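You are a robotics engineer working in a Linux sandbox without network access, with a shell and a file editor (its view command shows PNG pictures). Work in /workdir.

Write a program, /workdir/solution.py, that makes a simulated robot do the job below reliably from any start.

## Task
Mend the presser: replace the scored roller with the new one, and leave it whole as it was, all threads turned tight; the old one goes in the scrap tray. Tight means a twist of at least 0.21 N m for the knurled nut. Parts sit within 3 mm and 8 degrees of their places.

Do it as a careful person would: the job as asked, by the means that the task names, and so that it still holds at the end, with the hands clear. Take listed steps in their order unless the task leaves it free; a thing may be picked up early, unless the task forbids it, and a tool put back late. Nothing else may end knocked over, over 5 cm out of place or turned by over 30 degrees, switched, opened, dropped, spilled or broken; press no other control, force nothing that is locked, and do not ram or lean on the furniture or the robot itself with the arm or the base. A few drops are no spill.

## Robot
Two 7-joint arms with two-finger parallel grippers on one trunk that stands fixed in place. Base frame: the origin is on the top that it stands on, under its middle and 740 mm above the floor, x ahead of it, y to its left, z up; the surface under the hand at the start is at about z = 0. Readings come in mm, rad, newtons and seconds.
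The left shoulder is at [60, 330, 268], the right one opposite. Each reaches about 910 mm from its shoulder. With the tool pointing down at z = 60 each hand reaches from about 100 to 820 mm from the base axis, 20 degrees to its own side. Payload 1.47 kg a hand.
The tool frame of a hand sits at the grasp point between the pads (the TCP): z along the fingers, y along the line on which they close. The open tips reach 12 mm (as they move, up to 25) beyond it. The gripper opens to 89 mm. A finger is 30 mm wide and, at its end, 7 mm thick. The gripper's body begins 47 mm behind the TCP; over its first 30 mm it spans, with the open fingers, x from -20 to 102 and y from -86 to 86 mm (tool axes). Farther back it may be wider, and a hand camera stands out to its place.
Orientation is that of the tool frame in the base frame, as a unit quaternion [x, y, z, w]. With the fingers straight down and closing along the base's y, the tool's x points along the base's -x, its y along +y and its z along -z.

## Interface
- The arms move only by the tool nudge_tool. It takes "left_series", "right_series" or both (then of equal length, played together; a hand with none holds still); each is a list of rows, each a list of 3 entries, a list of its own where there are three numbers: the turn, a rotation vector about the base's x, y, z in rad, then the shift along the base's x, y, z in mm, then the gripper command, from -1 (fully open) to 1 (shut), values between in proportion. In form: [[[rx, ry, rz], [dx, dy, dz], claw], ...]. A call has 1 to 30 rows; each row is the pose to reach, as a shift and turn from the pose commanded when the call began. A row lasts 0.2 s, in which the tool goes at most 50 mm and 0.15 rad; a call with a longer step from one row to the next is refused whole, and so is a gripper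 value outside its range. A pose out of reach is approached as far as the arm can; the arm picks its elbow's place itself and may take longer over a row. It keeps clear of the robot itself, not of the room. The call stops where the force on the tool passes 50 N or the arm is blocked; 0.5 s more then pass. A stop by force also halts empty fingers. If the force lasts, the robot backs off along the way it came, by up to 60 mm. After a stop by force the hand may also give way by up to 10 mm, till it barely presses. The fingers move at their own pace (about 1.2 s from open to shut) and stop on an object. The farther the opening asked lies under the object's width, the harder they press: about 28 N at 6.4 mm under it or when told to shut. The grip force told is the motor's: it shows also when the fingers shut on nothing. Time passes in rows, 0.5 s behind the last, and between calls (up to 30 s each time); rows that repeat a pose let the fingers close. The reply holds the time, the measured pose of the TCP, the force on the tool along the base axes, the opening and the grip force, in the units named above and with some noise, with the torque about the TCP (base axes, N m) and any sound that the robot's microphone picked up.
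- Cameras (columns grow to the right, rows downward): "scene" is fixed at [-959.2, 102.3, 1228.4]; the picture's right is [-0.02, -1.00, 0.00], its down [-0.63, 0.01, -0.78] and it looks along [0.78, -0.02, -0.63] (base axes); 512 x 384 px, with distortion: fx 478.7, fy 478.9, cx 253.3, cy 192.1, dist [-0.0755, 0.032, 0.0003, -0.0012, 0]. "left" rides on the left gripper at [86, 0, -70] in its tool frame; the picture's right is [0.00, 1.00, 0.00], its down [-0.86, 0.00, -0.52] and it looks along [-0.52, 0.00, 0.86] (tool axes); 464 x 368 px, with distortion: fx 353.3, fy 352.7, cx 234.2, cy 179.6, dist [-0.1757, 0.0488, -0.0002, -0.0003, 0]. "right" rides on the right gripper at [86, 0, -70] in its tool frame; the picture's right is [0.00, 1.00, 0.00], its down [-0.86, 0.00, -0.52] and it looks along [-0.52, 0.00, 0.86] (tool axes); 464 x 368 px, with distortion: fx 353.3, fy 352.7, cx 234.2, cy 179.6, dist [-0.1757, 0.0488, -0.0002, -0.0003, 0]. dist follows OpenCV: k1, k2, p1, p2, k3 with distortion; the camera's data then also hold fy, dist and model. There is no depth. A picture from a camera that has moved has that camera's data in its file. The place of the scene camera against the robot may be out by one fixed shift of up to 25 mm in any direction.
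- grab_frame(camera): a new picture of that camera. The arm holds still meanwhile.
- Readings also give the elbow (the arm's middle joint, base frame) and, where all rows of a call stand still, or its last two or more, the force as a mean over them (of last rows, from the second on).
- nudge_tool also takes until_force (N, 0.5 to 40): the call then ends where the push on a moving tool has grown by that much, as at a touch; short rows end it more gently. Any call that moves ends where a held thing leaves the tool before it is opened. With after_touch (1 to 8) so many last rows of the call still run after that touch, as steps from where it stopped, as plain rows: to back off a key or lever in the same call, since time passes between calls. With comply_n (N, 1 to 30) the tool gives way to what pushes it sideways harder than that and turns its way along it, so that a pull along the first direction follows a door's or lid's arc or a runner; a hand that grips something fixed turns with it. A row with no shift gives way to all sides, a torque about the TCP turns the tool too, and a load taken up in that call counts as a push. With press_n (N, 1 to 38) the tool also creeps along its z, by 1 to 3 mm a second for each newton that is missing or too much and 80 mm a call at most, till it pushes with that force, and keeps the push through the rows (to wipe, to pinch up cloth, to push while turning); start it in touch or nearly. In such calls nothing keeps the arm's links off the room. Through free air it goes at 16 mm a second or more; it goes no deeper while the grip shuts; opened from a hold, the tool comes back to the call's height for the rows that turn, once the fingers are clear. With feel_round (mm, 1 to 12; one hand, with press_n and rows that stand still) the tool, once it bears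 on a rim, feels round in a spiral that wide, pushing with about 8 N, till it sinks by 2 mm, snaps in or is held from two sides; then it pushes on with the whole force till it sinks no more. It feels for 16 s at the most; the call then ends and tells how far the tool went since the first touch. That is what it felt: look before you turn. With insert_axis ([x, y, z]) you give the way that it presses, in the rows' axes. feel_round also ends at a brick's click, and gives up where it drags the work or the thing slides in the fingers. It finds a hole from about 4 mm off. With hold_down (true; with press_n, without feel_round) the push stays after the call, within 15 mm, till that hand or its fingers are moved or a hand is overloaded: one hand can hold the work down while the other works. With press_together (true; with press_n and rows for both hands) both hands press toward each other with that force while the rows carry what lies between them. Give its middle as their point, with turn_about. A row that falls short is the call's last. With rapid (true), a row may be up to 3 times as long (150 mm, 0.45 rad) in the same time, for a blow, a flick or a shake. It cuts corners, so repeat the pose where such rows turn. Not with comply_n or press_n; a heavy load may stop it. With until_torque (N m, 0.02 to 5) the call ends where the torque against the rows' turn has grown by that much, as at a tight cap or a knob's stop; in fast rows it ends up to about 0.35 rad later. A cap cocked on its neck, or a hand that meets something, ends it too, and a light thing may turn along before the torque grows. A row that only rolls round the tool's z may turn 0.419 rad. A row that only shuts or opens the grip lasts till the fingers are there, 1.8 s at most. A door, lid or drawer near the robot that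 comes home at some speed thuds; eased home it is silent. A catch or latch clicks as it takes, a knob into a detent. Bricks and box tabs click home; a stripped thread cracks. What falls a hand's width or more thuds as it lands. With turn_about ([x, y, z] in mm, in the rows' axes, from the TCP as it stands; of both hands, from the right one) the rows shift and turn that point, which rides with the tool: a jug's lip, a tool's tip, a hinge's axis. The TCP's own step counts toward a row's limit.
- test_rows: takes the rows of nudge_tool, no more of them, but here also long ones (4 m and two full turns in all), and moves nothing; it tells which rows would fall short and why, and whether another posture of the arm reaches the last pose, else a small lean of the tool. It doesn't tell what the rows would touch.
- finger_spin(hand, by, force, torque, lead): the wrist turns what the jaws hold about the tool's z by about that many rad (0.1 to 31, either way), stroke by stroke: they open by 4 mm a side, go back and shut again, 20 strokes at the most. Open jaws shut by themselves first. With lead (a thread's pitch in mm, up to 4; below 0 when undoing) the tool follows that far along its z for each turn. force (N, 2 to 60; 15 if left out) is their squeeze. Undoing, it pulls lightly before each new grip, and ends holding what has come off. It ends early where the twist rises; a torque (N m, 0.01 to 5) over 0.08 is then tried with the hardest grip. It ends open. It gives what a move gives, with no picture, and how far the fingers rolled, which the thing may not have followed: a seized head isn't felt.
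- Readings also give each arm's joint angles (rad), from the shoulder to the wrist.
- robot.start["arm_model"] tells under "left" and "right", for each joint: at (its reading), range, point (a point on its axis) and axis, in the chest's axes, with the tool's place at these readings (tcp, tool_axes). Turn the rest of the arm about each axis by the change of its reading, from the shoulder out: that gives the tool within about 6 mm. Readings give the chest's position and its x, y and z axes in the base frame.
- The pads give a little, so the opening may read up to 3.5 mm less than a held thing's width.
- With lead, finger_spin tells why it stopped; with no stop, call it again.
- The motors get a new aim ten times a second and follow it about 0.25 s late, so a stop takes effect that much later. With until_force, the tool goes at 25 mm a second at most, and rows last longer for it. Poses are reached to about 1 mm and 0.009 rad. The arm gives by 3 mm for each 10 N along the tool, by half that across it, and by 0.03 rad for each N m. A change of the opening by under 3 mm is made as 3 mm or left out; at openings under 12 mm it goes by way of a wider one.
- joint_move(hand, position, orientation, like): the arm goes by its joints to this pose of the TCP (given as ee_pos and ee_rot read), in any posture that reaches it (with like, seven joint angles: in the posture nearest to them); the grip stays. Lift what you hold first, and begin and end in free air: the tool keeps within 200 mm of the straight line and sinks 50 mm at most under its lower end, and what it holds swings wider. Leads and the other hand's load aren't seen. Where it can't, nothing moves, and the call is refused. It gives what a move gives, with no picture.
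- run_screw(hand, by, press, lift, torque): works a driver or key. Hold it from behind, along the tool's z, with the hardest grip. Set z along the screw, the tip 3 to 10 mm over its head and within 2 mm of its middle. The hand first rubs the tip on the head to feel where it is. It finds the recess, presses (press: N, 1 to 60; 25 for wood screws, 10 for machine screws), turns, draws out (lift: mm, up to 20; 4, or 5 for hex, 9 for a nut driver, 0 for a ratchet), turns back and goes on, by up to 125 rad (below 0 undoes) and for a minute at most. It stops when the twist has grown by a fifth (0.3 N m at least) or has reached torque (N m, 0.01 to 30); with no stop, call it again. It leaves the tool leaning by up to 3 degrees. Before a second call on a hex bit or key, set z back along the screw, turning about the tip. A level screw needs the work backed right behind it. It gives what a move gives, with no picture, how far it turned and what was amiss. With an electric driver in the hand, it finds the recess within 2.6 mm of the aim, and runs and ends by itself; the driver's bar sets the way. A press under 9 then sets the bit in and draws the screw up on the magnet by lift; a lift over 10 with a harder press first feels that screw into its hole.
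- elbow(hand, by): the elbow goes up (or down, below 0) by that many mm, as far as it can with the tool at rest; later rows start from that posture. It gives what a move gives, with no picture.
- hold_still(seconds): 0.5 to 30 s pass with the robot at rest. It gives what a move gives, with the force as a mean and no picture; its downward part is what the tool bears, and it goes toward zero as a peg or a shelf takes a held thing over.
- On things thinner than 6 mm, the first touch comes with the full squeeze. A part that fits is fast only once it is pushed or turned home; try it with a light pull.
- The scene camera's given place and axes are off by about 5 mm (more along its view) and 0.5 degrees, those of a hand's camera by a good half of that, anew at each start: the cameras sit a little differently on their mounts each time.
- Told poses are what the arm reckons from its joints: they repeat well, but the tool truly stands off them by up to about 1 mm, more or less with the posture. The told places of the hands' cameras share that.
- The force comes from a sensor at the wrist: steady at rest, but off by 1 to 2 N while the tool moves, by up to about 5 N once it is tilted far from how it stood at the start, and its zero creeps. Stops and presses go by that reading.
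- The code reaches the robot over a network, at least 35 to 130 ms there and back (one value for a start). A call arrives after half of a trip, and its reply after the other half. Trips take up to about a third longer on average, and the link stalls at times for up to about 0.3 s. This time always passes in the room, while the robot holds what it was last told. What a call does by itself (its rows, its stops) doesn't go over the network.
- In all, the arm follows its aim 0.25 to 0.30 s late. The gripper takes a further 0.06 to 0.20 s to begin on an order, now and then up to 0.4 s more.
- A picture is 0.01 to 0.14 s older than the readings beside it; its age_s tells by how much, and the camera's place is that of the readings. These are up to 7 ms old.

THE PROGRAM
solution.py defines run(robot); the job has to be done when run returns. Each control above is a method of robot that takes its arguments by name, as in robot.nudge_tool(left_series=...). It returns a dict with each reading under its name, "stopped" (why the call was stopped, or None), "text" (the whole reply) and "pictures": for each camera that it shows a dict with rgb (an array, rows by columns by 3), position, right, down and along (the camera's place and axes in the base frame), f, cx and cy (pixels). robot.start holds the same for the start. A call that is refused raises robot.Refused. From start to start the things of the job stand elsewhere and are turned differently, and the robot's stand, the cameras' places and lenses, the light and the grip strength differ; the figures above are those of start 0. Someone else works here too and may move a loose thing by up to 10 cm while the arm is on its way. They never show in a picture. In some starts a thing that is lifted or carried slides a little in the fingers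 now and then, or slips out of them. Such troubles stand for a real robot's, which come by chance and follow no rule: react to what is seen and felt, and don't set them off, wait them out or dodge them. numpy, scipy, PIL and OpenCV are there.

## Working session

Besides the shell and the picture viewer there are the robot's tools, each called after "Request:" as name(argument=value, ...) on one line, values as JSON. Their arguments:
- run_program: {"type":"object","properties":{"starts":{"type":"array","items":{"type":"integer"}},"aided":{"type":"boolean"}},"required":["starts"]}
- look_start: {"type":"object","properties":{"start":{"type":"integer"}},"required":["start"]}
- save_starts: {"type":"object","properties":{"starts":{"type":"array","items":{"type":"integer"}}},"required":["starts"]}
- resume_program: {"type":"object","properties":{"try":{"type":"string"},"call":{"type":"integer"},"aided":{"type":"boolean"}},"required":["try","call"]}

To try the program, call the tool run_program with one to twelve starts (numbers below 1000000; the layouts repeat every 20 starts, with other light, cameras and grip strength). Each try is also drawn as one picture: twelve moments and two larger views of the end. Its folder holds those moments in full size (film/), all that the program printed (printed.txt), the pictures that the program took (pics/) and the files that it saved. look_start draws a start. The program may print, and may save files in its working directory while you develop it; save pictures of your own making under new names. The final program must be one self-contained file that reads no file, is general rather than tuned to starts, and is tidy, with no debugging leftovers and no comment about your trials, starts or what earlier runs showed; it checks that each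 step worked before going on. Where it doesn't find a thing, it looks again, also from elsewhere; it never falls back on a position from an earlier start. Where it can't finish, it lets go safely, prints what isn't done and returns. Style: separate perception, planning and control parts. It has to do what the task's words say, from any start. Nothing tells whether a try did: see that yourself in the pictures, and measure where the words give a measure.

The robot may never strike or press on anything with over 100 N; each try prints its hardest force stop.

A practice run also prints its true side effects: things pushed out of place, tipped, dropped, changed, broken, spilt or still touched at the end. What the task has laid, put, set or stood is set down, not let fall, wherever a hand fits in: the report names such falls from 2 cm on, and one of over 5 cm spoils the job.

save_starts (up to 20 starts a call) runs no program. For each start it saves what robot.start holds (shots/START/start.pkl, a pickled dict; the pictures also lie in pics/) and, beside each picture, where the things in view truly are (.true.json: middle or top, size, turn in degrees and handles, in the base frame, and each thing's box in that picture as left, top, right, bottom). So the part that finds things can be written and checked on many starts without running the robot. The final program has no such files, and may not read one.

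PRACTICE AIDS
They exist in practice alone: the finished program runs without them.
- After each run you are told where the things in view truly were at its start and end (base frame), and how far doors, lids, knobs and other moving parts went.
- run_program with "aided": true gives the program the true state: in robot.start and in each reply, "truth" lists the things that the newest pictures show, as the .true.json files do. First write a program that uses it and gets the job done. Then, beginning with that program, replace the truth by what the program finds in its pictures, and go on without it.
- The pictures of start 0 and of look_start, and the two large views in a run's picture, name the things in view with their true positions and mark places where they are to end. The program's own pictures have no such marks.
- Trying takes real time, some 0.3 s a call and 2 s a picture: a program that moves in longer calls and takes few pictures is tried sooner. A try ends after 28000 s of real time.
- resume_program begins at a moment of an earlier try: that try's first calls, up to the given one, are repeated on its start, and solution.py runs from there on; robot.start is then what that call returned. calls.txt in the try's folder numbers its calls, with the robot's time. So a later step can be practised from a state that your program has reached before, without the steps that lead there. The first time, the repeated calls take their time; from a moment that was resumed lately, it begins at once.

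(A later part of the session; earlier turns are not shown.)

```bash
cd /workdir && cat src/c_plan.py src/d_arm.py
```

```text
# ======================================================================================
# Planning
# ======================================================================================

@dataclass
class Block:
    """An upright obstacle: a rectangle with rounded corners, from the table up to top."""
    centre: np.ndarray
    half: tuple
    yaw: float
    rounding: float
    top: float

    def gap(self, points):
        """Distance of each point from the block, below zero inside it."""
        offset = points[..., :2] - self.centre
        local = np.abs(offset @ unit(np.array([self.yaw, self.yaw + np.pi / 2])).T) - self.half
        level = np.linalg.norm(np.maximum(local, 0), axis=-1) + np.minimum(local.max(-1), 0)
        return np.maximum(level - self.rounding, points[..., 2] - self.top)


def post(centre, radius, top):
    return Block(np.array(centre[:2], float), (0, 0), 0.0, radius, top)


MAP_STEP = 5.0
ARM_FEET = [post((60, 330), 65, 400), post((60, -330), 65, 400)]
TRUNK = [post((0, 0), 47, 50), Block(np.array([-18.0, 0]), (92, 30), 0.0, 0, 108), post((0, 0), 25, 700)]


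def hand_outline(opening):
    """Points on the underside of fingers, links, body and camera, in the tool frame."""
    half = opening / 2
    layers = [(-15, 15, half, half + 12, 22), (-15, 15, half, half + 28, -12),
              (-20, 20, 0, half + 42, -30), (-20, 102, 0, 45, -PALM), (-42, 115, 0, 50, -77)]
    return np.array([(x, side * y, z) for x0, x1, y0, y1, z in layers for side in (-1, 1)
                     for x in np.linspace(x0, x1, int((x1 - x0) / 15) + 2)
                     for y in np.linspace(y0, y1, int((y1 - y0) / 15) + 2)])


class Scene:
    """What has been seen: where the things are and where the table is bare."""

    def __init__(self):
        self.axle = self.beam_angle = self.tray = None
        self.loose = {}                 # the places of the parts that stand on the table
        self.last_seen = {}
        self.grid = level_grid(MIDDLE, 0, 700, MAP_STEP)
        self.distances = None

    def map_ground(self, views):
        """Marks as unknown all ground that is neither seen to be bare nor under a known thing."""
        free = np.any([view.bare_behind(self.grid) for view in views], axis=0)
        free |= self.clearance(self.grid[..., None, :]) < 20
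        unknown = cv2.morphologyEx((~free).astype(np.uint8), cv2.MORPH_OPEN, np.ones((5, 5)))
        self.distances = MAP_STEP * cv2.distanceTransform(1 - unknown, cv2.DIST_L2, 5)

    def open_table(self, points):
        """Whether a part could stand on the table under each point."""
        feet = points[..., None, :] * [1, 1, 0]
        gaps = np.min([block.gap(feet)[..., 0] for block in self.fixtures()], axis=0)
        return (gaps > -12) & (True if self.distances is None else self.room(points) > 0)

    def room(self, points):
        """Level distance of each point from unknown ground."""
        cells = np.clip(np.rint((points[..., :2] - self.grid[0, 0, :2]) / MAP_STEP), 0, len(self.grid) - 1).astype(int)
        return self.distances[cells[..., 1], cells[..., 0]]

    def fixtures(self):
        middle = self.axle + unit(self.beam_angle) * (BEAM_BACK + BEAM_FRONT) / 2
        clamps = self.axle + unit(self.beam_angle) * 140
        return ARM_FEET + TRUNK + [
            Block(middle, ((BEAM_FRONT - BEAM_BACK) / 2, BEAM_HALF_WIDTH), self.beam_angle, 0, BEAM_TOP),
            Block(clamps, (75, 58), self.beam_angle, 0, 75),
            post(self.axle, OLD_ROLLER.radius, NUT.seat + NUT.height),
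            Block(self.tray[0], tuple(TRAY_HALF), self.tray[1], 0, TRAY_RIM)]

    def clearance(self, points, without=None):
        """Least distance of a set of points (last but one axis) from the known things."""
        loose = [post(spot, part.radius, part.height) for part, spot in self.loose.items() if part is not without]
        return np.min([block.gap(points).min(-1) for block in self.fixtures() + loose], axis=0)


def stretch_cost(arm, spot):
    """Low where an arm works at ease; close to its foot the elbow swings far out behind."""
    radius = distance(spot, arm.base)
    return 2.0 * max(0, 245 - radius) + 0.02 * abs(radius - 380) + 0.5 * max(0, radius - 620)


def rank_stances(scene, arms, point, part, leans, twists=np.radians(np.arange(-150, 151, 15))):
    """Ways to hold a part with the TCP at point, as (cost, arm, twist, lean), best first."""
    outline = hand_outline(part.opening)
    stances = []
    for arm, lean in product(arms, leans):
        tools = np.array([tool_axes(arm.azimuth(point) + twist, lean) for twist in twists])
        hands = outline @ tools.transpose(0, 2, 1) + point
        gaps = scene.clearance(hands, without=part)
        blind = (scene.room(hands) < 8).mean(-1)
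        stretch = np.array([stretch_cost(arm, wrist) for wrist in point - WRIST * tools[:, :, 2]])
        costs = (np.maximum(0, 25 - gaps) + 8 * np.maximum(0, 4 - gaps) + 200 * blind + 3 * np.abs(twists)
                 + stretch + 100 * abs(lean))
        usable = (gaps > -5) & (stretch < 40) & (blind < 0.2)
        stances += [(costs[k], arm, twists[k], lean) for k in np.flatnonzero(usable)]
    return sorted(stances, key=lambda stance: stance[0])


def rank_parking(scene, arm, taker, part):
    """Bare spots for arm to lay a part on and for taker to fetch it from, as (cost, spot, twist), best first."""
    spots = level_grid(scene.axle, 0, 300, 20.0).reshape(-1, 3)
    room, gaps = scene.room(spots), scene.clearance(spots[:, None], part)
    ways = np.linspace(at(scene.axle, 0), spots, 12)[3:]
    crossing = (scene.clearance(ways[..., None, :], part) < 15).mean(0) + (scene.room(ways) < 60).mean(0)
    costs = (0.15 * np.maximum(0, 130 - room) + 0.2 * np.maximum(0, 110 - gaps)
             + (0.06 + 0.06 * crossing) * np.linalg.norm(spots[:, :2] - scene.axle, axis=-1))
    places = []
    for k in np.flatnonzero((room > 65) & (gaps > 50)):
        spot = spots[k, :2]
        if stretch_cost(taker, spot) < 10:
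            cramp = sum(0.1 * max(0, 300 - distance(spot, foot.centre)) for foot in ARM_FEET)
            stances = rank_stances(scene, [arm], at(spot, part.grip), part, [arm.lean], np.radians([-90, -45, 0, 45, 90]))
            places += [(cost + costs[k] + cramp, spot, twist) for cost, _, twist, _ in stances[:1]]
    return sorted(places, key=lambda place: place[0])


def longest_run(values, allowed):
    """First and last value of the longest unbroken run of allowed ones."""
    runs = [[value for value, _ in run] for ok, run in groupby(zip(values, allowed), lambda pair: pair[1]) if ok]
    run = max(runs, key=len, default=[0.0])
    return run[0], run[-1]


class HoleSearch:
    """Keeps the odds of where a bore lies against its pin while tries come down beside it."""

    def __init__(self, play, spread):
        steps = np.arange(-5, 5.1, 0.2)
        self.grid = np.stack(np.meshgrid(steps, steps), -1)
        self.odds = (1 + (self.grid ** 2).sum(-1) / (2 * spread ** 2)) ** -2
        self.play = play

    def missed(self, offset):
        self.odds *= np.where(np.linalg.norm(self.grid - offset, axis=-1) < self.play, 0.15, 1)

    def best(self):
        chance = cv2.GaussianBlur(self.odds, (0, 0), 2.5 * self.play)
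        return self.grid[np.unravel_index(chance.argmax(), chance.shape)]


# ======================================================================================
# Control: one arm
# ======================================================================================

class Chain:
    """The joints of one arm, used to name a posture with the elbow straight above the arm."""

    def __init__(self, start, side):
        model, chest = start["arm_model"][side], np.array(start["chest position"])
        self.readings, self.axes = np.array(model["at"]), np.array(model["axis"])
        self.points, self.tcp = np.array(model["point"]) + chest, np.array(model["tcp"]) + chest
        self.tool = np.array(model["tool_axes"]).T

    def forward(self, angles):
        turn, shift = np.eye(3), np.zeros(3)
        for axis, point, angle in zip(self.axes, self.points, angles - self.readings):
            joint = Rotation.from_rotvec(axis * angle).as_matrix()
            shift, turn = shift + turn @ (point - joint @ point), turn @ joint
        return turn @ self.tcp + shift, turn @ self.tool

    def upright_posture(self, point, azimuth, twist):
        axes, sense = tool_axes(azimuth + twist), self.axes[0, 2]

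        def error(free):
            tcp, tool = self.forward(np.insert(free, 2, 0))
            return np.r_[(tcp - point) / 300, Rotation.from_matrix(tool @ axes.T).as_rotvec()]

        return np.insert(least_squares(error, [sense * azimuth, -0.3, 2, 0, 1.3, -sense * twist]).x, 2, 0)


def nearest_on_way(poses, point, axes):
    """The pose on the way through the given ones that lies nearest to a measured pose."""
    way = [(p0 + (p1 - p0) * k, Rotation.from_rotvec(Rotation.from_matrix(a1 @ a0.T).as_rotvec() * k).as_matrix() @ a0)
           for (p0, a0), (p1, a1) in zip(poses, poses[1:]) for k in np.linspace(0, 1, 21)]
    return min(way, key=lambda pose: np.sum((pose[0] - point) ** 2) + 2000 * np.sum((pose[1] - axes) ** 2))


class Arm:
    """Moves one hand, keeping track of the pose that it was last told."""

    def __init__(self, robot, side):
        self.robot, self.side = robot, side
        self.chain = Chain(robot.start, side)
        self.base = self.chain.points[0, :2]
        self.rest_point = at(self.base + [175, 70 * np.sign(self.base[1])], REST_HEIGHT)
        self.mount = np.zeros(6)        # shift and turn of the camera against its told place
        self.axle = None                # where this arm's own readings put the axle
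        self.twists = (0.0, 0.0)        # between which it can work at the axle
        self.table_tint = None
        self.claw, self.held = -1.0, None
        self.hang = 0.0                 # of the held part's underside below the TCP
        self.offset = np.zeros(3)       # of the held part's axis from the TCP, in the tool frame
        self.adopt(robot.start)

    def read(self, name):
        return self.reply[f"{self.side}_{name}"]

    @property
    def tcp(self):
        return np.array(self.read("ee_pos"), float)

    @property
    def tool(self):
        return Rotation.from_quat(self.read("ee_rot")).as_matrix()

    @property
    def heading(self):
        return np.arctan2(self.axes[0, 1], -self.axes[1, 1])

    @property
    def twist(self):
        return wrap(self.heading - self.azimuth(self.aim))

    @property
    def lean(self):
        return np.arcsin(self.axes[2, 0])

    @property
    def mid_twist(self):
        return sum(self.twists) / 2

    @property
    def stroke(self):
        return self.twists[1] - self.twists[0]

    @property
    def climb(self):
        """How far the nut travels along its thread in one stroke."""
        return self.stroke * THREAD_PITCH / (2 * np.pi)

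    @property
    def underside(self):
        return self.tcp[2] - self.hang

    @property
    def resting(self):
        return np.linalg.norm(self.aim - self.rest_point) < 10

    def azimuth(self, point):
        return np.arctan2(point[1] - self.base[1], point[0] - self.base[0])

    def adopt(self, reply):
        """Takes the measured pose as the commanded one, as the robot does after a stop."""
        self.reply = reply
        self.aim, self.axes = self.tcp, self.tool

    def rows(self, poses):
        return {f"{self.side}_series": [
            [Rotation.from_matrix(axes @ self.axes.T).as_rotvec().tolist(), (point - self.aim).tolist(), self.claw]
            for point, axes in poses]}

    def play(self, poses, **options):
        """Runs through the poses; tells whether a guard among the options ended the move."""
        for first in range(0, len(poses), 30):
            batch = poses[first:first + 30]
            self.reply = self.robot.nudge_tool(**self.rows(batch), **options)
            stopped, short = self.reply["stopped"] or "", "out of reach" in self.reply["text"]
            if short or "measured one" in stopped or "feel_round" in options:
                self.adopt(self.reply)
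            elif stopped:
                self.aim, self.axes = nearest_on_way([(self.aim, self.axes)] + batch, self.tcp, self.tool)
            else:
                self.aim, self.axes = batch[-1]
            if "press_n" in options:
                self.aim = at(self.aim, self.tcp[2])
            self.check_hold()
            if "asked" in stopped or stopped and "feel_round" in options:
                return True
            if stopped or short and np.linalg.norm(self.aim - batch[-1][0]) > 3:
                raise Trouble(f"the {self.side} arm stopped: {stopped or 'out of reach'}")
        return False

    def check_hold(self):
        if self.held and (self.read("grip_width") < 18 or "left the tool" in (self.reply["stopped"] or "")):
            part, self.held = self.held, None
            raise Lost(part, self.tcp[:2])

    def line(self, point, step=35.0, start=None):
        origin, axes = start or (self.aim, self.axes)
        count = max(1, int(np.ceil(np.linalg.norm(point - origin) / step)))
        return [(origin + (point - origin) * k / count, axes) for k in range(1, count + 1)]

    def arc(self, point, twist=0.0, lean=0.0, coarse=1):
        """Poses on a way round the arm's foot, so that the hand never cuts across it."""
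        old = np.array([distance(self.aim, self.base), self.azimuth(self.aim), self.aim[2], self.twist, self.lean])
        new = np.array([distance(point, self.base), self.azimuth(point), point[2], twist, lean])
        out, around, up, twisting, leaning = new - old
        count = int(np.ceil(max(0.1, np.linalg.norm([out, around * max(old[0], new[0]), up]) / 32,
                                np.hypot(around + twisting, leaning) / 0.13) / coarse))
        return [(at(self.base + r * unit(a), z), tool_axes(a + t, l))
                for r, a, z, t, l in np.linspace(old, new, count + 1)[1:]]

    def slide(self, point, step=35.0, **options):
        return self.play(self.line(point, step), **options)

    def rise(self, z, step=25.0):
        if self.aim[2] < z - 1:
            self.slide(at(self.aim, z), step)

    def lower(self, z, force=5.0, step=4.0):
        """Goes straight down to z; tells whether something was touched on the way."""
        return self.slide(at(self.aim, z), step, until_force=force)

    def swing(self, point, twist=0.0, lean=0.0):
        self.play(self.arc(point, twist, lean))
        self.aim = self.aim + 0.15 * (self.tcp - self.aim)     # in free air a lasting difference is drift

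    def roll(self, angle, climb=0.0, step=0.3, **options):
        """Turns about the upright axis of what the jaws hold, rising by climb on the way."""
        pivot, count = self.aim + self.axes @ self.offset, int(np.ceil(abs(angle) / step))
        turns = [(tool_axes(self.heading + angle * k), k) for k in np.arange(1, count + 1) / count]
        return self.play([(pivot - axes @ self.offset + [0, 0, climb * k], axes) for axes, k in turns], **options)

    def reaches(self, point, twist, lean=0.0, leeway=0.0):
        """Whether the hand gets to point by a swing at travel height and a way straight down, with leeway round both."""
        poses = self.arc(at(point, TRAVEL_HEIGHT), twist, lean, coarse=3)
        top, axes = poses[-1]
        ring = [at(leeway * unit(k * np.pi / 2), 0) for k in range(4)]
        poses += [(top + shift, axes) for shift in ring] + self.line(point, 60, (top, axes))
        poses += [(point + shift, axes) for shift in ring]
        return "every row is in reach" in self.robot.test_rows(**self.rows(poses))["text"]

    def unwind(self, point):
        """Goes to point by the joints, with the elbow upright and the wrist in mid-range."""
        azimuth = self.azimuth(point)
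        self.reply = self.robot.joint_move(
            hand=self.side, position=point.tolist(),
            orientation=Rotation.from_matrix(tool_axes(azimuth)).as_quat().tolist(),
            like=self.chain.upright_posture(point, azimuth, 0.0).tolist())
        if self.reply["stopped"]:
            self.adopt(self.reply)
            self.check_hold()
            raise Trouble(f"the {self.side} arm stopped: {self.reply['stopped']}")
        self.aim, self.axes = point, tool_axes(azimuth)
        self.check_hold()

    def rest(self):
        if not self.resting:
            self.rise(HIGH)
            self.swing(at(self.base + 260 * unit(self.azimuth(self.aim)), REST_HEIGHT))
            self.swing(self.rest_point)

    def open(self, width):
        self.held, self.offset = None, np.zeros(3)
        self.claw = max(-1.0, 1 - 2 * width / FULL_OPENING)
        self.play([(self.aim, self.axes)])

    def grasp(self, part, foot):
        """Shuts the jaws on a part whose underside is at foot; tells whether they stopped at its width."""
        self.claw = 1.0
        self.play([(self.aim, self.axes)] * 3)
        if 2 * part.face - 6 < self.read("grip_width") < 2 * part.radius + 4:
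            self.held, self.hang = part, self.tcp[2] - foot[2]
            self.offset = np.array([(foot - self.tcp)[:2] @ unit(self.heading), 0, 0])
        return self.held is part

    def look(self):
        self.reply = self.robot.hold_still(seconds=0.5)
        self.check_hold()
        picture = self.robot.grab_frame(camera=self.side)["pictures"][self.side]
        view = View(picture, self.mount, self.table_tint)
        self.table_tint = view.table_tint
        return view
```

```bash
cd /workdir && cat src/e_job.py
```

```text
# ======================================================================================
# Control: the job
# ======================================================================================

STATIONS = [("left", (340, 400)), ("left", (250, 150)), ("right", (330, 20)), ("right", (190, -110))]
MORE_STATIONS = [("right", (330, -200)), ("right", (480, 0)), ("left", (480, 250)), ("left", (200, 560))]
TWISTS = np.linspace(-2.1, 2.1, 13)
LEANS = (0.0, -0.3, 0.35)
ATTEMPTS = 4


class Job:
    """The steps of the job. Each one may be begun again after a mishap."""

    def __init__(self, robot):
        self.robot = robot
        self.hands = {side: Arm(robot, side) for side in ("left", "right")}
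        self.arms = list(self.hands.values())
        self.workers = []               # the arms that can work at the axle, the best one first
        self.scene = Scene()

    def steps(self):
        return [("finding the presser, the tray and the new roller", self.get_ready),
                ("taking off the nut", self.remove_nut),
                ("taking off the washer", self.remove_washer),
                ("putting the scored roller in the scrap tray", self.scrap_old_roller),
                ("fitting the new roller", self.fit_roller),
                ("refitting the washer", self.fit_washer),
                ("refitting and tightening the nut", self.fit_nut)]

    def report(self, trouble):
        note("TROUBLE", trouble)
        print(f"Trouble: {trouble}.")
        if isinstance(trouble, Lost):
            self.scene.last_seen[trouble.part] = trouble.place

    def attempt(self, step):
        """Does a step, clearing up and beginning it again when it goes wrong; tells whether it got done."""
        for _ in range(ATTEMPTS):
            try:
                step()
                return True
            except (Trouble, self.robot.Refused) as trouble:
                self.report(trouble)
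                self.for_each_arm(self.empty_hand)
        return False

    def for_each_arm(self, action):
        for arm in self.arms:
            try:
                action(arm)
            except (Trouble, self.robot.Refused) as trouble:
                self.report(trouble)

    def empty_hand(self, arm):
        """Leaves a held part on the axle if it is caught there, else lays it down; ends high and open."""
        arm.reply = self.robot.hold_still(seconds=2)
        if arm.held and arm.read("grip_width") > 18:
            if arm.aim[2] > TRAVEL_HEIGHT - 1 or not arm.slide(at(arm.aim, TRAVEL_HEIGHT), 5, until_force=12):
                try:
                    self.park(arm)
                except Trouble:
                    if arm.held:
                        arm.lower(arm.hang - 3)
        if arm.claw == 1:
            arm.open(max(NUT.opening, arm.read("grip_width") + 20))
        arm.rise(TRAVEL_HEIGHT)

    # ---- looking ---------------------------------------------------------------------

    def use(self, arm):
        for other in self.arms:
            if other is not arm:
                other.rest()
        return arm

    def worker(self):
        """The working arm that is already out, else the best one."""
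        return self.use(min(self.workers, key=lambda arm: arm.resting))

    def overviews(self, stations):
        """Yields a picture from high above each station."""
        for side, spot in stations:
            arm = self.use(self.hands[side])
            arm.rise(HIGH)
            arm.swing(at(spot, SURVEY_HEIGHT), lean=CAMERA_DOWN_LEAN)
            yield arm.look()

    def get_ready(self):
        scene = self.scene
        for arm in self.arms:
            arm.rise(REST_HEIGHT)
            arm.unwind(arm.rest_point)
        views = []
        for stations in (STATIONS, MORE_STATIONS):
            views += self.overviews(stations)
            presser, scene.tray = find_presser(views), find_tray(views)
            if presser and scene.tray:
                break
        else:
            raise Trouble("the presser or the tray was not found")
        scene.axle, scene.beam_angle = presser
        self.search(NEW_ROLLER, views)
        scene.map_ground(views)
        for arm in self.arms:
            self.use(arm).rest()
            arm.twists = longest_run(TWISTS, [arm.reaches(at(scene.axle, NUT.seat + NUT.grip), t) for t in TWISTS])
            note("twists", arm.side, arm.twists)
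        self.workers = sorted((arm for arm in self.arms if arm.stroke > 1.3),
                              key=lambda arm: (arm.stroke < 3, stretch_cost(arm, scene.axle)))
        if not self.workers:
            raise Trouble("no hand gets to the nut")
        for arm in reversed(self.workers):
            self.sight_axle(self.use(arm))

    def sight_axle(self, arm):
        """Looks at the stud from all round, which gives its place and the camera's mounting."""
        views, pixels, spot = [], [], self.scene.axle
        (low, high), middle = arm.twists, arm.mid_twist
        for z, twist in ((300, middle), (215, middle), (215, high), (185, high), (185, middle), (185, low), (215, low)):
            arm.swing(at(spot, z), twist)
            view = arm.look()
            stud = find_stud(view, spot, 18)
            if stud is not None:
                views.append(view)
                pixels.append(view.project(at(stud, STUD_TOP)))
                spot = stud if len(views) == 1 else spot
        arm.rise(TRAVEL_HEIGHT)
        if len(views) < 4:
            raise Trouble("the nut was not seen on the presser")
        arm.axle, arm.mount, miss = calibrate(views, pixels, spot)
        note('cal', arm.side, len(views), arm.axle, arm.mount[:3], np.degrees(arm.mount[3:]), miss)
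        self.scene.axle = arm.axle

    def search(self, part, views=()):
        """Finds a part that stands on the table: in the given pictures, where it was last seen, or all over."""
        stations = STATIONS + MORE_STATIONS
        if part in self.scene.last_seen:
            spot = self.scene.last_seen[part]
            arm = min(self.arms, key=lambda arm: stretch_cost(arm, spot) + 10 * arm.resting)
            stations = [(arm.side, arm.base + np.clip(distance(spot, arm.base), 280, 520) * unit(arm.azimuth(spot)))] + stations
        for view in chain(views, self.overviews(stations)):
            spot, score = find_face(view, part, part.height, view.position, 330, self.scene.open_table)
            note("search", part.name, spot, score)
            if score > 0.7:
                self.scene.loose[part] = spot
                return
        raise Trouble(f"the {part.name} was not found")

    def topmost(self, *expected):
        """The uppermost part on the axle; looks from other sides when it is none of those expected."""
        arm = self.worker()
        for twist in (arm.mid_twist, arm.mid_twist + 0.4 * arm.stroke, arm.mid_twist - 0.4 * arm.stroke):
            self.travel(arm, arm.axle, twist)
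            part = topmost_part(arm.look(), arm.axle, self.scene.beam_angle)
            note("topmost", part and part.name)
            if part in expected:
                return part
        raise Trouble(f"the axle shows {'the ' + part.name if part else 'no part'} uppermost")

    def sight_tray(self, arm):
        """Looks down at the tray, following it if it has been moved; gives the last picture."""
        for _ in range(4):
            centre = self.scene.tray[0]
            _, twist, lean = self.stance(at(centre, 70), OLD_ROLLER, [arm])
            arm.rise(HIGH)
            arm.swing(at(centre + (25 - 380 * lean) * unit(arm.azimuth(centre) + twist), HIGH), twist, lean)
            view = arm.look()
            tray = find_tray([view], centre, 250)
            if tray and distance(tray[0], centre) < 20:
                self.scene.tray = tray
                return view
            self.scene.tray = tray or find_tray(list(self.overviews(STATIONS))) or self.scene.tray
        raise Trouble("the tray was not found")

    # ---- taking and laying down ------------------------------------------------------

    def travel(self, arm, spot, twist, lean=0.0):
        """Goes to travel height over a spot, by a higher way where the direct one passes unknown ground."""
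        arm.rise(TRAVEL_HEIGHT)
        way = np.array([point for point, _ in arm.arc(at(spot, TRAVEL_HEIGHT), twist, lean)])
        if (self.scene.room(way[way[:, 2] < HIGH]) < 60).any() and distance(spot, arm.aim) > 20:
            note("high way", arm.aim, spot)
            arm.rise(HIGH)
            arm.swing(at(spot, HIGH), twist, lean)
        arm.swing(at(spot, TRAVEL_HEIGHT), twist, lean)

    def stance(self, point, part, arms, preferred=()):
        """The arm, twist and lean best suited to hold a part at point, among those that get there."""
        for _, arm, twist, lean in sorted(rank_stances(self.scene, arms, point, part, LEANS),
                                          key=lambda stance: stance[0] - 40 * (stance[1] in preferred)):
            self.use(arm).rise(TRAVEL_HEIGHT)
            if arm.reaches(point, twist, lean, 10):
                note("stance", part.name, arm.side, twist, lean, _, point)
                return arm, twist, lean
        raise Trouble(f"no hand gets to where the {part.name} is needed")

    def pick_up(self, part, takers):
        """Takes a part from the table, following it if it has been moved; gives the arm that holds it."""
        for _ in range(6):
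            if part not in self.scene.loose:
                self.search(part)
            arm, twist, lean = self.stance(at(self.scene.loose[part], part.grip), part, self.arms, takers)
            arm.open(part.opening)
            self.travel(arm, self.scene.loose[part], twist, lean)
            arm.lower(TRAVEL_HEIGHT + 200 * min(lean, 0) - 1)
            if self.close_in(arm, part) and arm.grasp(part, at(self.scene.loose[part], 0)):
                del self.scene.loose[part]
                arm.rise(part.grip + 30, 10)
                arm.rise(TRAVEL_HEIGHT)
                return arm
            arm.open(part.opening)
            arm.rise(TRAVEL_HEIGHT)
        raise Trouble(f"the {part.name} could not be picked up")

    def fetch(self, part, takers):
        """Gives one of those arms holding the part from straight above, by way of a better spot if need be."""
        for _ in range(3):
            arm = self.pick_up(part, takers)
            if arm in takers and abs(arm.lean) < 0.1:
                return arm
            self.park(arm, takers[0])
        raise Trouble(f"the {part.name} could not be taken from straight above")

    def close_in(self, arm, part):
        """Comes down round a part in stages, looking before each; tells whether it got there."""
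        for z, leeway in ((part.height + 60, 20), (part.height + 18, 8), (part.grip, 4)):
            expected = self.scene.last_seen[part] = self.scene.loose.pop(part)
            view = arm.look()
            spot, score = find_face(view, part, part.height, expected, 130, self.scene.open_table)
            note("see", part.name, score, spot - expected)
            if score < 0.6:
                if arm.aim[2] < TRAVEL_HEIGHT - 20:
                    self.scene.loose[part] = expected
                return False
            spot = self.scene.loose[part] = fit_face(view, part, part.height, spot)[0]
            if distance(spot, expected) > leeway:
                return False
            arm.slide(at(spot, arm.aim[2]))
            if arm.lower(z, step=5):
                return False
        return True

    def set_down(self, arm, level):
        """Lowers the held part till it stands on that level and lets go; tells whether it did."""
        part, rest = arm.held, level + arm.hang
        arm.slide(at(arm.aim, min(arm.aim[2], rest + 90)))
        touched = arm.lower(rest + 12, 6, 5) or arm.lower(rest - 6, 4, 2)
        note("down", part.name, touched, arm.tcp[2] - rest)
        if not touched or arm.tcp[2] > rest + (28 if part.height > 50 else 12):
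            arm.rise(TRAVEL_HEIGHT)
            return False
        arm.open(part.opening)
        arm.rise(level + part.height + 40, 15)
        arm.rise(TRAVEL_HEIGHT)
        return True

    def park(self, arm, taker=None):
        """Lays the held part on a bare spot of the table."""
        part, lean, tried = arm.held, arm.lean, []
        for _, spot, twist in rank_parking(self.scene, arm, taker or self.workers[0], part):
            if all(distance(spot, other) > 50 for other in tried):
                tried.append(spot)
                if arm.reaches(at(spot, arm.hang), twist, lean, 5):
                    note("park", part.name, spot, twist, _)
                    self.travel(arm, spot, twist, lean)
                    if is_bare(arm.look(), spot) and self.set_down(arm, 0):
                        self.scene.loose[part] = spot
                        return
        raise Trouble(f"no place was found for the {part.name}")

    def lift_off(self, arm, part):
        """Takes the topmost loose part off the axle."""
        arm.open(part.opening)
        self.travel(arm, arm.axle, arm.mid_twist)
        arm.slide(at(arm.axle, 190))
        if arm.lower(part.seat + part.grip) and arm.tcp[2] > part.seat + part.grip + 4:
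            raise Trouble(f"the hand met something above the {part.name}")
        if not arm.grasp(part, at(arm.axle, part.seat)):
            raise Trouble(f"the {part.name} is not between the jaws")
        if arm.slide(at(arm.aim, STUD_TOP + arm.hang + 6), 4, until_force=20):
            raise Trouble(f"the {part.name} stuck on the axle")
        arm.rise(TRAVEL_HEIGHT)

    # ---- taking the presser apart ----------------------------------------------------

    def approach_nut(self, twist):
        arm = self.use(self.workers[0])
        arm.open(NUT.opening)
        self.travel(arm, arm.axle, twist)
        arm.slide(at(arm.axle, 195))
        if arm.lower(NUT.seat + NUT.grip):
            raise Trouble("the hand met something above the nut")

    def regrip_nut(self, arm, underside, twist):
        """Opens, turns back to that twist and takes the nut on the stud anew."""
        arm.open(NUT.opening - 6)
        arm.swing(at(arm.axle, underside + NUT.grip), twist)
        if not arm.grasp(NUT, at(arm.axle, underside)):
            raise Trouble("the nut is not between the jaws")
        arm.offset = np.zeros(3)

    def nut_holds(self, arm):
        """Pulls lightly at the nut; tells whether the thread kept it."""
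        before = arm.aim
        holds = arm.slide(before + [0, 0, 9], 1.5, until_force=6)
        if holds:
            arm.slide(before)
        return holds

    def unscrew_nut(self, arm):
        self.approach_nut(arm.twists[0])
        underside = NUT.seat
        for _ in range(int(2.5 * THREAD_LENGTH / arm.climb)):
            self.regrip_nut(arm, underside, arm.twists[0])
            arm.roll(arm.stroke, arm.climb + 0.5, 0.2)
            underside = min(underside + arm.climb, NUT.seat + THREAD_LENGTH)
            if underside > NUT.seat + THREAD_LENGTH - 3 and not self.nut_holds(arm):
                note("undone", underside)
                arm.rise(TRAVEL_HEIGHT, 10)
                return
        raise Trouble("the nut did not come off")

    def remove_nut(self):
        if self.topmost(NUT, WASHER) is NUT:
            self.unscrew_nut(self.workers[0])
            self.park(self.workers[0])
            self.topmost(WASHER)
        elif NUT not in self.scene.loose:
            self.search(NUT)

    def remove_washer(self):
        if self.topmost(WASHER, OLD_ROLLER) is WASHER:
            arm = self.use(self.workers[0])
            self.lift_off(arm, WASHER)
            self.park(arm)
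            self.topmost(OLD_ROLLER)
        elif WASHER not in self.scene.loose:
            self.search(WASHER)

    def scrap_old_roller(self):
        on_axle = self.topmost(OLD_ROLLER, None) is OLD_ROLLER
        arm = self.stance(at(self.scene.tray[0], 70), OLD_ROLLER, self.workers)[0]
        if on_axle:
            self.lift_off(arm, OLD_ROLLER)
        elif tray_holds_roller(self.sight_tray(arm), self.scene.tray):
            return
        else:
            arm = self.fetch(OLD_ROLLER, [arm])
        for _ in range(4):
            self.sight_tray(arm)
            arm.slide(at(self.scene.tray[0], TRAVEL_HEIGHT))
            if self.set_down(arm, TRAY_FLOOR):
                break
        if arm.held or not tray_holds_roller(self.sight_tray(arm), self.scene.tray):
            raise Trouble("the scored roller is not in the tray")

    # ---- putting it together ---------------------------------------------------------

    def measure_hold(self, arm):
        """Reads from a picture where the held washer's or nut's bore lies against the TCP."""
        part, view = arm.held, arm.look()
        z = arm.tcp[2] - arm.hang + part.height
        spot, score = find_face(view, part, z, arm.tcp, 15)
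        spot, height, share = fit_face(view, part, z, spot)
        note("hold", score, height - z, share, (at(spot, z) - arm.tcp) @ arm.tool, arm.hang)
        if score > 0.5 and share > 0.4:
            arm.offset = (at(spot, z) - arm.tcp) @ arm.tool * [1, 1, 0]

    def bore_offset(self, arm):
        return (arm.tcp + arm.tool @ arm.offset)[:2] - arm.axle

    def hover(self, arm, shift, underside):
        """Holds the part's bore that far beside the axle and lowers its underside to that height."""
        arm.slide(at(arm.axle + shift - (arm.axes @ arm.offset)[:2], arm.aim[2]))
        return arm.lower(underside + arm.hang, 4, 5)

    def leave_on_axle(self, arm):
        arm.open(arm.held.opening)
        arm.rise(200, 15)
        arm.rise(TRAVEL_HEIGHT)

    def fit_roller(self):
        if self.topmost(None, NEW_ROLLER) is NEW_ROLLER:
            return
        arm = self.fetch(NEW_ROLLER, self.workers)
        self.travel(arm, arm.axle, arm.mid_twist)
        search = HoleSearch(1.2, 1.0)
        for _ in range(20):
            touched = self.hover(arm, search.best(), STUD_TOP + 5) or arm.lower(NEW_ROLLER.seat + arm.hang - 2, 4, 3)
            note("roller", touched, arm.underside, self.bore_offset(arm), arm.tcp)
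            if arm.underside < 115:
                break
            search.missed(self.bore_offset(arm))
            arm.rise(max(arm.aim[2], STUD_TOP + arm.hang) + 8)
        else:
            raise Trouble("the new roller did not go onto the axle")
        if arm.tcp[2] + PALM > STUD_TOP + 2:
            arm.lower(NEW_ROLLER.seat + arm.hang - 2, 9, 2)
            note("pushed", arm.underside)
        arm.slide(arm.aim + [0, 0, 1.5])
        self.leave_on_axle(arm)
        self.topmost(NEW_ROLLER)

    def fit_washer(self):
        if self.topmost(NEW_ROLLER, WASHER) is WASHER:
            return
        arm = self.fetch(WASHER, self.workers)
        self.travel(arm, arm.axle, arm.mid_twist)
        self.hover(arm, 0, STUD_TOP + 12)
        search = HoleSearch(0.6, 0.4)
        for _ in range(20):
            self.measure_hold(arm)
            self.hover(arm, search.best(), STUD_TOP + 3)
            touched = arm.lower(WASHER.seat + arm.hang - 3, 3, 1.5)
            note("washer", touched, arm.underside, self.bore_offset(arm))
            if arm.underside < STUD_TOP - 10:
                break
            search.missed(self.bore_offset(arm))
            arm.rise(arm.aim[2] + 5)
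        else:
            raise Trouble("the washer did not go onto the stud")
        self.leave_on_axle(arm)
        self.topmost(WASHER)

    def start_nut(self, arm):
        """Sets the held nut on the stud and turns it till the thread has caught."""
        mouth = NUT.seat + THREAD_LENGTH
        self.travel(arm, arm.axle, arm.twists[1])
        for _ in range(6):
            arm.swing(at(arm.axle, arm.aim[2]), arm.twists[1])
            self.hover(arm, 0, STUD_TOP + 12)
            self.measure_hold(arm)
            self.hover(arm, 0, STUD_TOP + 3)
            touched = arm.lower(mouth + arm.hang - 3, 3, 1)
            note("nut", touched, arm.underside, self.bore_offset(arm))
            if arm.underside > mouth + 2.5:
                arm.play([(arm.aim, arm.axes)] * 3, press_n=8, feel_round=4)
                note("felt", arm.underside, self.bore_offset(arm), arm.reply["stopped"])
            arm.roll(-arm.stroke, 0, 0.15, press_n=4)
            note("turned", arm.underside, self.bore_offset(arm), arm.read("wrist_force"), arm.read("ft_torque"))
            if self.nut_holds(arm):
                return
            arm.rise(STUD_TOP + 20 + arm.hang)
        raise Trouble("the nut did not catch on its thread")

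    def screw_nut_down(self, arm, underside):
        """Turns the nut on, stroke by stroke, till it meets the washer."""
        for _ in range(int(2 * THREAD_LENGTH / arm.climb)):
            self.regrip_nut(arm, underside, arm.twists[1])
            drop = min(arm.climb, underside - NUT.seat)
            underside -= drop
            snug = arm.roll(-arm.stroke, -drop, 0.14 if underside > NUT.seat + 0.5 else 0.08, until_torque=0.18)
            if snug:
                note("snug", underside, arm.twist, arm.read("ft_torque"))
                return
        raise Trouble("the nut did not meet the washer")

    def tighten_nut(self, arm):
        """Turns on in small steps, reading the twist after each; gives the greatest twist."""
        arm.open(NUT.opening - 6)
        idle, greatest = arm.read("ft_torque")[2], 0.0
        self.regrip_nut(arm, NUT.seat, arm.twists[1])
        for k in range(int(min(arm.stroke, 1.6) / 0.03)):
            arm.roll(-0.03)
            greatest = max(greatest, arm.read("ft_torque")[2] - idle)
            if greatest > TORQUE_AIM:
                break
        note("tight", greatest, idle, k)
        return greatest

    def fit_nut(self):
        if self.topmost(WASHER, NUT) is NUT:
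            arm, underside = self.workers[0], NUT.seat
            self.approach_nut(arm.twists[1])
            self.regrip_nut(arm, underside, arm.twists[1])
            arm.roll(-arm.stroke, 0, 0.08, press_n=4, until_torque=0.18)
        else:
            arm = self.fetch(NUT, self.workers)
            self.start_nut(arm)
            underside = NUT.seat + THREAD_LENGTH - arm.climb
        for _ in range(3):
            self.screw_nut_down(arm, underside)
            twist, underside = self.tighten_nut(arm), NUT.seat
            if twist > TORQUE_LEAST:
                break
        else:
            raise Trouble("the nut did not get tight")
        self.leave_on_axle(arm)
        if find_stud(arm.look(), arm.axle, 3) is None:
            self.topmost(NUT)
        print(f"The nut is tightened with {twist:.2f} N m.")


def run(robot):
    job = Job(robot)
    steps = job.steps()
    while steps:
        note("STEP", steps[0][0])
        if not job.attempt(steps[0][1]):
            print("Not done: " + "; ".join(name for name, _ in steps) + ".")
            break
        steps.pop(0)
    job.for_each_arm(Arm.rest)
```

```bash
cd /workdir && cat src/z_dev.py build.sh lg.sh sh.py dev.py; ls runs | tail -30; ls runs/019_start55; cat runs/019_start55/printed.txt | head -40
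```

```text
# ---- development only ----
import pickle, sys, traceback
LOG = []; SHOTS = []; STATE = dict(clock=0, step='', n=0, things={})
def fmt(x):
    if isinstance(x, (float, np.floating)): return '%.2f' % x
    if isinstance(x, (np.ndarray, list, tuple)): return '[' + ' '.join(fmt(y) for y in x) + ']'
    return str(x)
def note(*a):
    if a[0] == 'STEP': STATE['step'] = a[1]
    LOG.append('%d %.0fs ' % (STATE['n'], STATE['clock']) + ' '.join(fmt(x) for x in a))
class Spy:
    def __init__(s, robot): s.r = robot; s.start = robot.start; s.Refused = robot.Refused
    def __getattr__(s, name):
        def call(**kw):
            o = getattr(s.r, name)(**kw); STATE['n'] += 1; STATE['clock'] = o.get('clock', STATE['clock'])
            side = kw.get('hand') or kw.get('camera') or ('left' if 'left_series' in kw else 'right')
            odd = [l for l in o['text'].split('\n') if any(k in l for k in ('leant', 'sound', 'heard', 'microphone', 'out of reach', 'fall short', 'slid', 'slip'))]
            if name == 'test_rows': odd = []; STATE['fails'] = STATE.get('fails', 0) + ('fall short' in o['text'])
            f = sys._getframe(1).f_locals.get('self')
            if isinstance(f, Arm) and name in ('nudge_tool', 'hold_still'):
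                side = f.side; w = o[side + '_grip_width']
                if f.held and STATE.get('w') and abs(w - STATE['w']) > (1.9 if f.held is NUT else 0.9): note('  ! width', STATE['w'], '->', w, f.held.name, o[side + '_ee_pos'])
                STATE['w'] = w if f.held else None
            if (o.get('stopped') and 'as was asked' not in o['stopped']) or odd or name == 'finger_spin':
                note('  >', name, side, o.get('stopped'), odd[:2], o.get(side + '_ee_pos'), o.get(side + '_grip_width'), o.get('fingers rolled', ''))
            if name == 'grab_frame':
                d = dict(o['pictures'][side]); f = sys._getframe(2); arm = sys._getframe(1).f_locals['self']
                d.update(side=side, n=STATE['n'], step=STATE['step'], fn=f.f_code.co_name, truth=o.get('truth'), pos=arm.tcp, rot=arm.read('ee_rot'), w=arm.read('grip_width'),
                         mount=arm.mount, tint=arm.table_tint, held=arm.held and arm.held.name, hang=arm.hang, axle=arm.axle, q=arm.read('joint angles'))
                d['rgb'] = cv2.imencode('.png', d['rgb'])[1]; SHOTS.append(d)
                for t in o.get('truth') or []:
                    if 'centre' not in t: continue
                    old = STATE['things'].get(t['name']); mine = d['held'] and d['held'].replace('new ', '') == t['name']
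                    if mine: note('    in hand', t['name'], np.round((np.array(t['centre']) - d['pos']) @ Rotation.from_quat(d['rot']).as_matrix(), 1), 'tilt', t['tilt'], 'w', d['w'])
                    elif old and (np.abs(np.subtract(old['centre'], t['centre'])).max() > 2 or abs(old['tilt'] - t['tilt']) > 3): note('    now', t['name'], t['centre'], 'tilt', t['tilt'], 'was', old['centre'])
                    STATE['things'][t['name']] = t
            return o
        return call
real_run = run
def run(robot):
    try: real_run(Spy(robot))
    except BaseException: print(traceback.format_exc()[-1500:])
    finally:
        open('log.txt', 'w').write('\n'.join(LOG) + '\n'); pickle.dump(SHOTS, open('shots.pkl', 'wb'))
cd /workdir
if [ "$1" = final ]; then cat src/[a-e]_*.py > solution.py; else cat src/[a-e]_*.py src/z_dev.py > solution.py; fi
python -c "import ast;ast.parse(open('solution.py').read())"
# lg.sh RUN_START [from call]
grep -vE "twists|cal |   top |topmost|   dark|undone|snug|see .* \[-?[01].00 -?[01].00\]|torque grew" runs/$1/log.txt | awk -v n=${2:-0} '$1>=n' | sed -e 's/; the commanded pose is now the measured one//; s/nudge_tool //; s/retaining //; s/knurled //' | cut -c1-${3:-190}
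import sys,pickle,cv2,numpy as np
# sh.py RUN first last [cols scale]
S=pickle.load(open(f'runs/{sys.argv[1]}/shots.pkl','rb')); a,b=int(sys.argv[2]),int(sys.argv[3]); cols=int(sys.argv[4]) if len(sys.argv)>4 else 5; sc=float(sys.argv[5]) if len(sys.argv)>5 else .7
T=[]
for d in S:
    if a<=d['n']<=b:
        im=cv2.resize(cv2.imdecode(d['rgb'],1)[...,::-1],None,fx=sc,fy=sc,interpolation=cv2.INTER_AREA)
        cv2.putText(im,f"{d['n']} {d['side'][0]} {d['fn']} z{d['pos'][2]:.0f}",(3,14),0,.45,(0,255,255),1); T.append(im)
while len(T)%cols: T.append(np.zeros_like(T[0]))
cv2.imwrite('pics/m.png',np.vstack([np.hstack(T[i:i+cols]) for i in range(0,len(T),cols)]))
import pickle,glob,json,numpy as np,cv2,time
def note(*a): pass
exec(''.join(open(f'/workdir/src/{n}.py').read() for n in ('a_head','b_see','c_plan')))
def tru(d,name):
    for t in d.get('truth') or []:
        if t['name']==name: return t
015_start21
016_start21
016_start23
016_start27
016_start32
017_start23
018_start40
018_start41
018_start42
018_start44
018_start45
018_start46
018_start47
018_start48
018_start49
018_start50
018_start51
018_start53
019_start47
019_start49
019_start50
019_start52
019_start54
019_start55
019_start56
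019_start57
019_start58
019_start59
019_start61
019_start63
calls.txt
film
film.png
log.txt
pics
printed.txt
shots.pkl
solution.py
Trouble: the knurled nut slipped from the hand.
Trouble: the new roller slipped from the hand.
Trouble: the new roller was not found.
Trouble: the new roller was not found.
Trouble: the new roller was not found.
Not done: fitting the new roller; refitting the washer; refitting and tightening the nut.
```

```bash
cd /workdir && sh lg.sh 019_start55 270 200 | head -80; echo ------; sh lg.sh 019_start61 250 200 | head -120
```

```text
272 498s stance new roller right -0.79 0.00 20.79 [120.00 23.30 38.00]
277 506s see new roller 1.01 [-3.00 -4.00]
291 529s   ! width 57.10 -> 18.70 new roller [328.30 150.90 235.30]
291 529s   > right stopped in row 9 (right hand): the held thing left the tool [heard: thud] [328.30 150.90 235.30] 18.70 
291 529s TROUBLE the new roller slipped from the hand
297 537s     now roller [4.00 244.00 25.00] tilt 101 was [116.00 19.00 35.00]
301 542s search new roller [297.21 -94.17] 0.36
306 551s search new roller [599.48 164.36] 0.21
309 556s search new roller [288.07 -100.39] 0.30
314 567s search new roller [296.22 -106.47] 0.30
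317 571s search new roller [278.80 -123.35] 0.37
320 575s search new roller [297.84 -134.31] 0.28
323 580s search new roller [318.80 -112.79] 0.23
328 590s search new roller [314.66 173.90] 0.01
331 596s search new roller [93.80 420.20] 0.02
331 596s TROUBLE the new roller was not found
340 612s search new roller [297.39 -99.93] 0.26
343 617s search new roller [599.16 164.15] 0.22
346 621s search new roller [287.18 -100.41] 0.32
351 633s search new roller [296.62 -106.17] 0.44
354 638s search new roller [278.90 -123.05] 0.37
357 642s search new roller [298.64 -138.41] 0.28
360 647s search new roller [319.10 -112.19] 0.21
365 658s search new roller [314.86 173.59] 0.01
368 664s search new roller [78.12 421.40] 0.02
368 664s TROUBLE the new roller was not found
377 680s search new roller [296.20 -99.22] 0.27
380 684s search new roller [562.37 134.87] 0.30
383 688s search new roller [286.48 -100.10] 0.31
388 699s search new roller [297.42 -106.07] 0.37
391 703s search new roller [281.80 -121.55] 0.41
394 707s search new roller [301.34 -136.21] 0.32
397 712s search new roller [318.60 -113.69] 0.16
402 724s search new roller [315.15 173.59] 0.01
405 731s search new roller [94.10 419.89] 0.02
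405 731s TROUBLE the new roller was not found
------
258 393s stance new roller left -1.57 0.35 42.26 [114.60 -167.20 38.00]
263 403s see new roller 1.05 [1.00 -2.00]
277 424s park new roller [108.01 -90.33] -1.57 75.04
279 427s   ! width 57.20 -> 0.00 new roller [107.90 -90.90 235.10]
279 427s   > hold_still left None [heard: thud] [107.90 -90.90 235.10] 0.00 
279 427s TROUBLE the new roller slipped from the hand
285 439s     now roller [75.00 165.00 35.00] tilt 0 was [116.00 -169.00 35.00]
289 444s search new roller [197.91 -86.08] 0.33
292 452s search new roller [529.69 142.38] 0.36
295 456s search new roller [532.70 161.84] 0.27
300 468s search new roller [77.67 164.59] 1.05
353 479s stance new roller left 0.52 -0.30 59.63 [77.67 164.59 38.00]
358 489s see new roller 0.98 [-2.00 1.00]
372 508s park new roller [128.01 -90.33] -1.57 69.84
375 513s     in hand roller [0.60 0.00 2.70] tilt 0 w 58.10
376 513s park new roller [128.01 149.67] 0.79 72.85
379 519s     in hand roller [0.10 0.00 2.40] tilt 0 w 58.10
380 519s park new roller [68.01 129.67] 0.79 73.67
383 522s     in hand roller [0.90 -0.20 2.70] tilt 0 w 58.10
384 522s park new roller [108.01 89.67] 1.57 76.39
385 524s   ! width 58.10 -> 20.00 new roller [108.00 90.20 234.90]
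385 524s   > left stopped in row 8 (left hand): the held thing left the tool [heard: thud] [108.00 90.20 234.90] 20.00 
385 524s TROUBLE the new roller slipped from the hand
391 535s     now roller [94.00 -119.00 26.00] tilt 101 was [68.00 130.00 232.00]
395 539s search new roller [248.86 -6.12] 0.16
398 545s search new roller [529.29 142.29] 0.37
401 550s search new roller [118.61 -61.56] 0.30
406 561s search new roller [528.08 169.49] 0.24
409 566s search new roller [387.69 -229.22] 0.14
412 570s search new roller [402.23 -243.64] 0.51
415 574s search new roller [516.89 127.81] 0.08
420 584s search new roller [557.26 173.24] 0.33
423 590s search new roller [126.72 404.04] 0.02
423 590s TROUBLE the new roller was not found
425 596s high way [199.91 559.91 420.01] [187.88 9.93]
433 609s search new roller [248.25 -5.81] 0.17
436 615s search new roller [529.69 142.29] 0.36
439 620s search new roller [118.01 -62.26] 0.35
444 631s search new roller [529.18 166.10] 0.23
447 635s search new roller [387.60 -229.02] 0.12
450 639s search new roller [401.84 -243.74] 0.49
453 644s search new roller [517.40 128.31] 0.07
458 654s search new roller [556.95 173.34] 0.29
461 660s search new roller [131.23 397.25] 0.02
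461 660s TROUBLE the new roller was not found
```

```bash
cd /workdir && python sh.py 019_start55 297 331 4 0.9 && cp pics/m.png pics/m55.png && python sh.py 019_start61 391 423 4 0.9 && cp pics/m.png pics/m61.png; cat runs/019_start55/calls.txt | sed -n 270,295p | cut -c1-200
```

```text
270 495.7 s nudge_tool
271 498.1 s nudge_tool
272 498.2 s test_rows
273 499.2 s nudge_tool
274 504.2 s nudge_tool
275 505.0 s nudge_tool
276 506.1 s hold_still
277 506.1 s grab_frame
278 507.1 s nudge_tool
279 511.9 s nudge_tool
280 513.0 s hold_still
281 513.1 s grab_frame
282 514.1 s nudge_tool
283 516.5 s nudge_tool
284 517.5 s hold_still
285 517.6 s grab_frame
286 518.6 s nudge_tool
287 521.2 s nudge_tool
288 523.0 s nudge_tool
289 524.2 s nudge_tool
290 526.2 s nudge_tool
291 528.7 s nudge_tool
292 531.3 s hold_still
293 533.8 s hold_still
294 535.4 s nudge_tool
295 536.2 s nudge_tool
```

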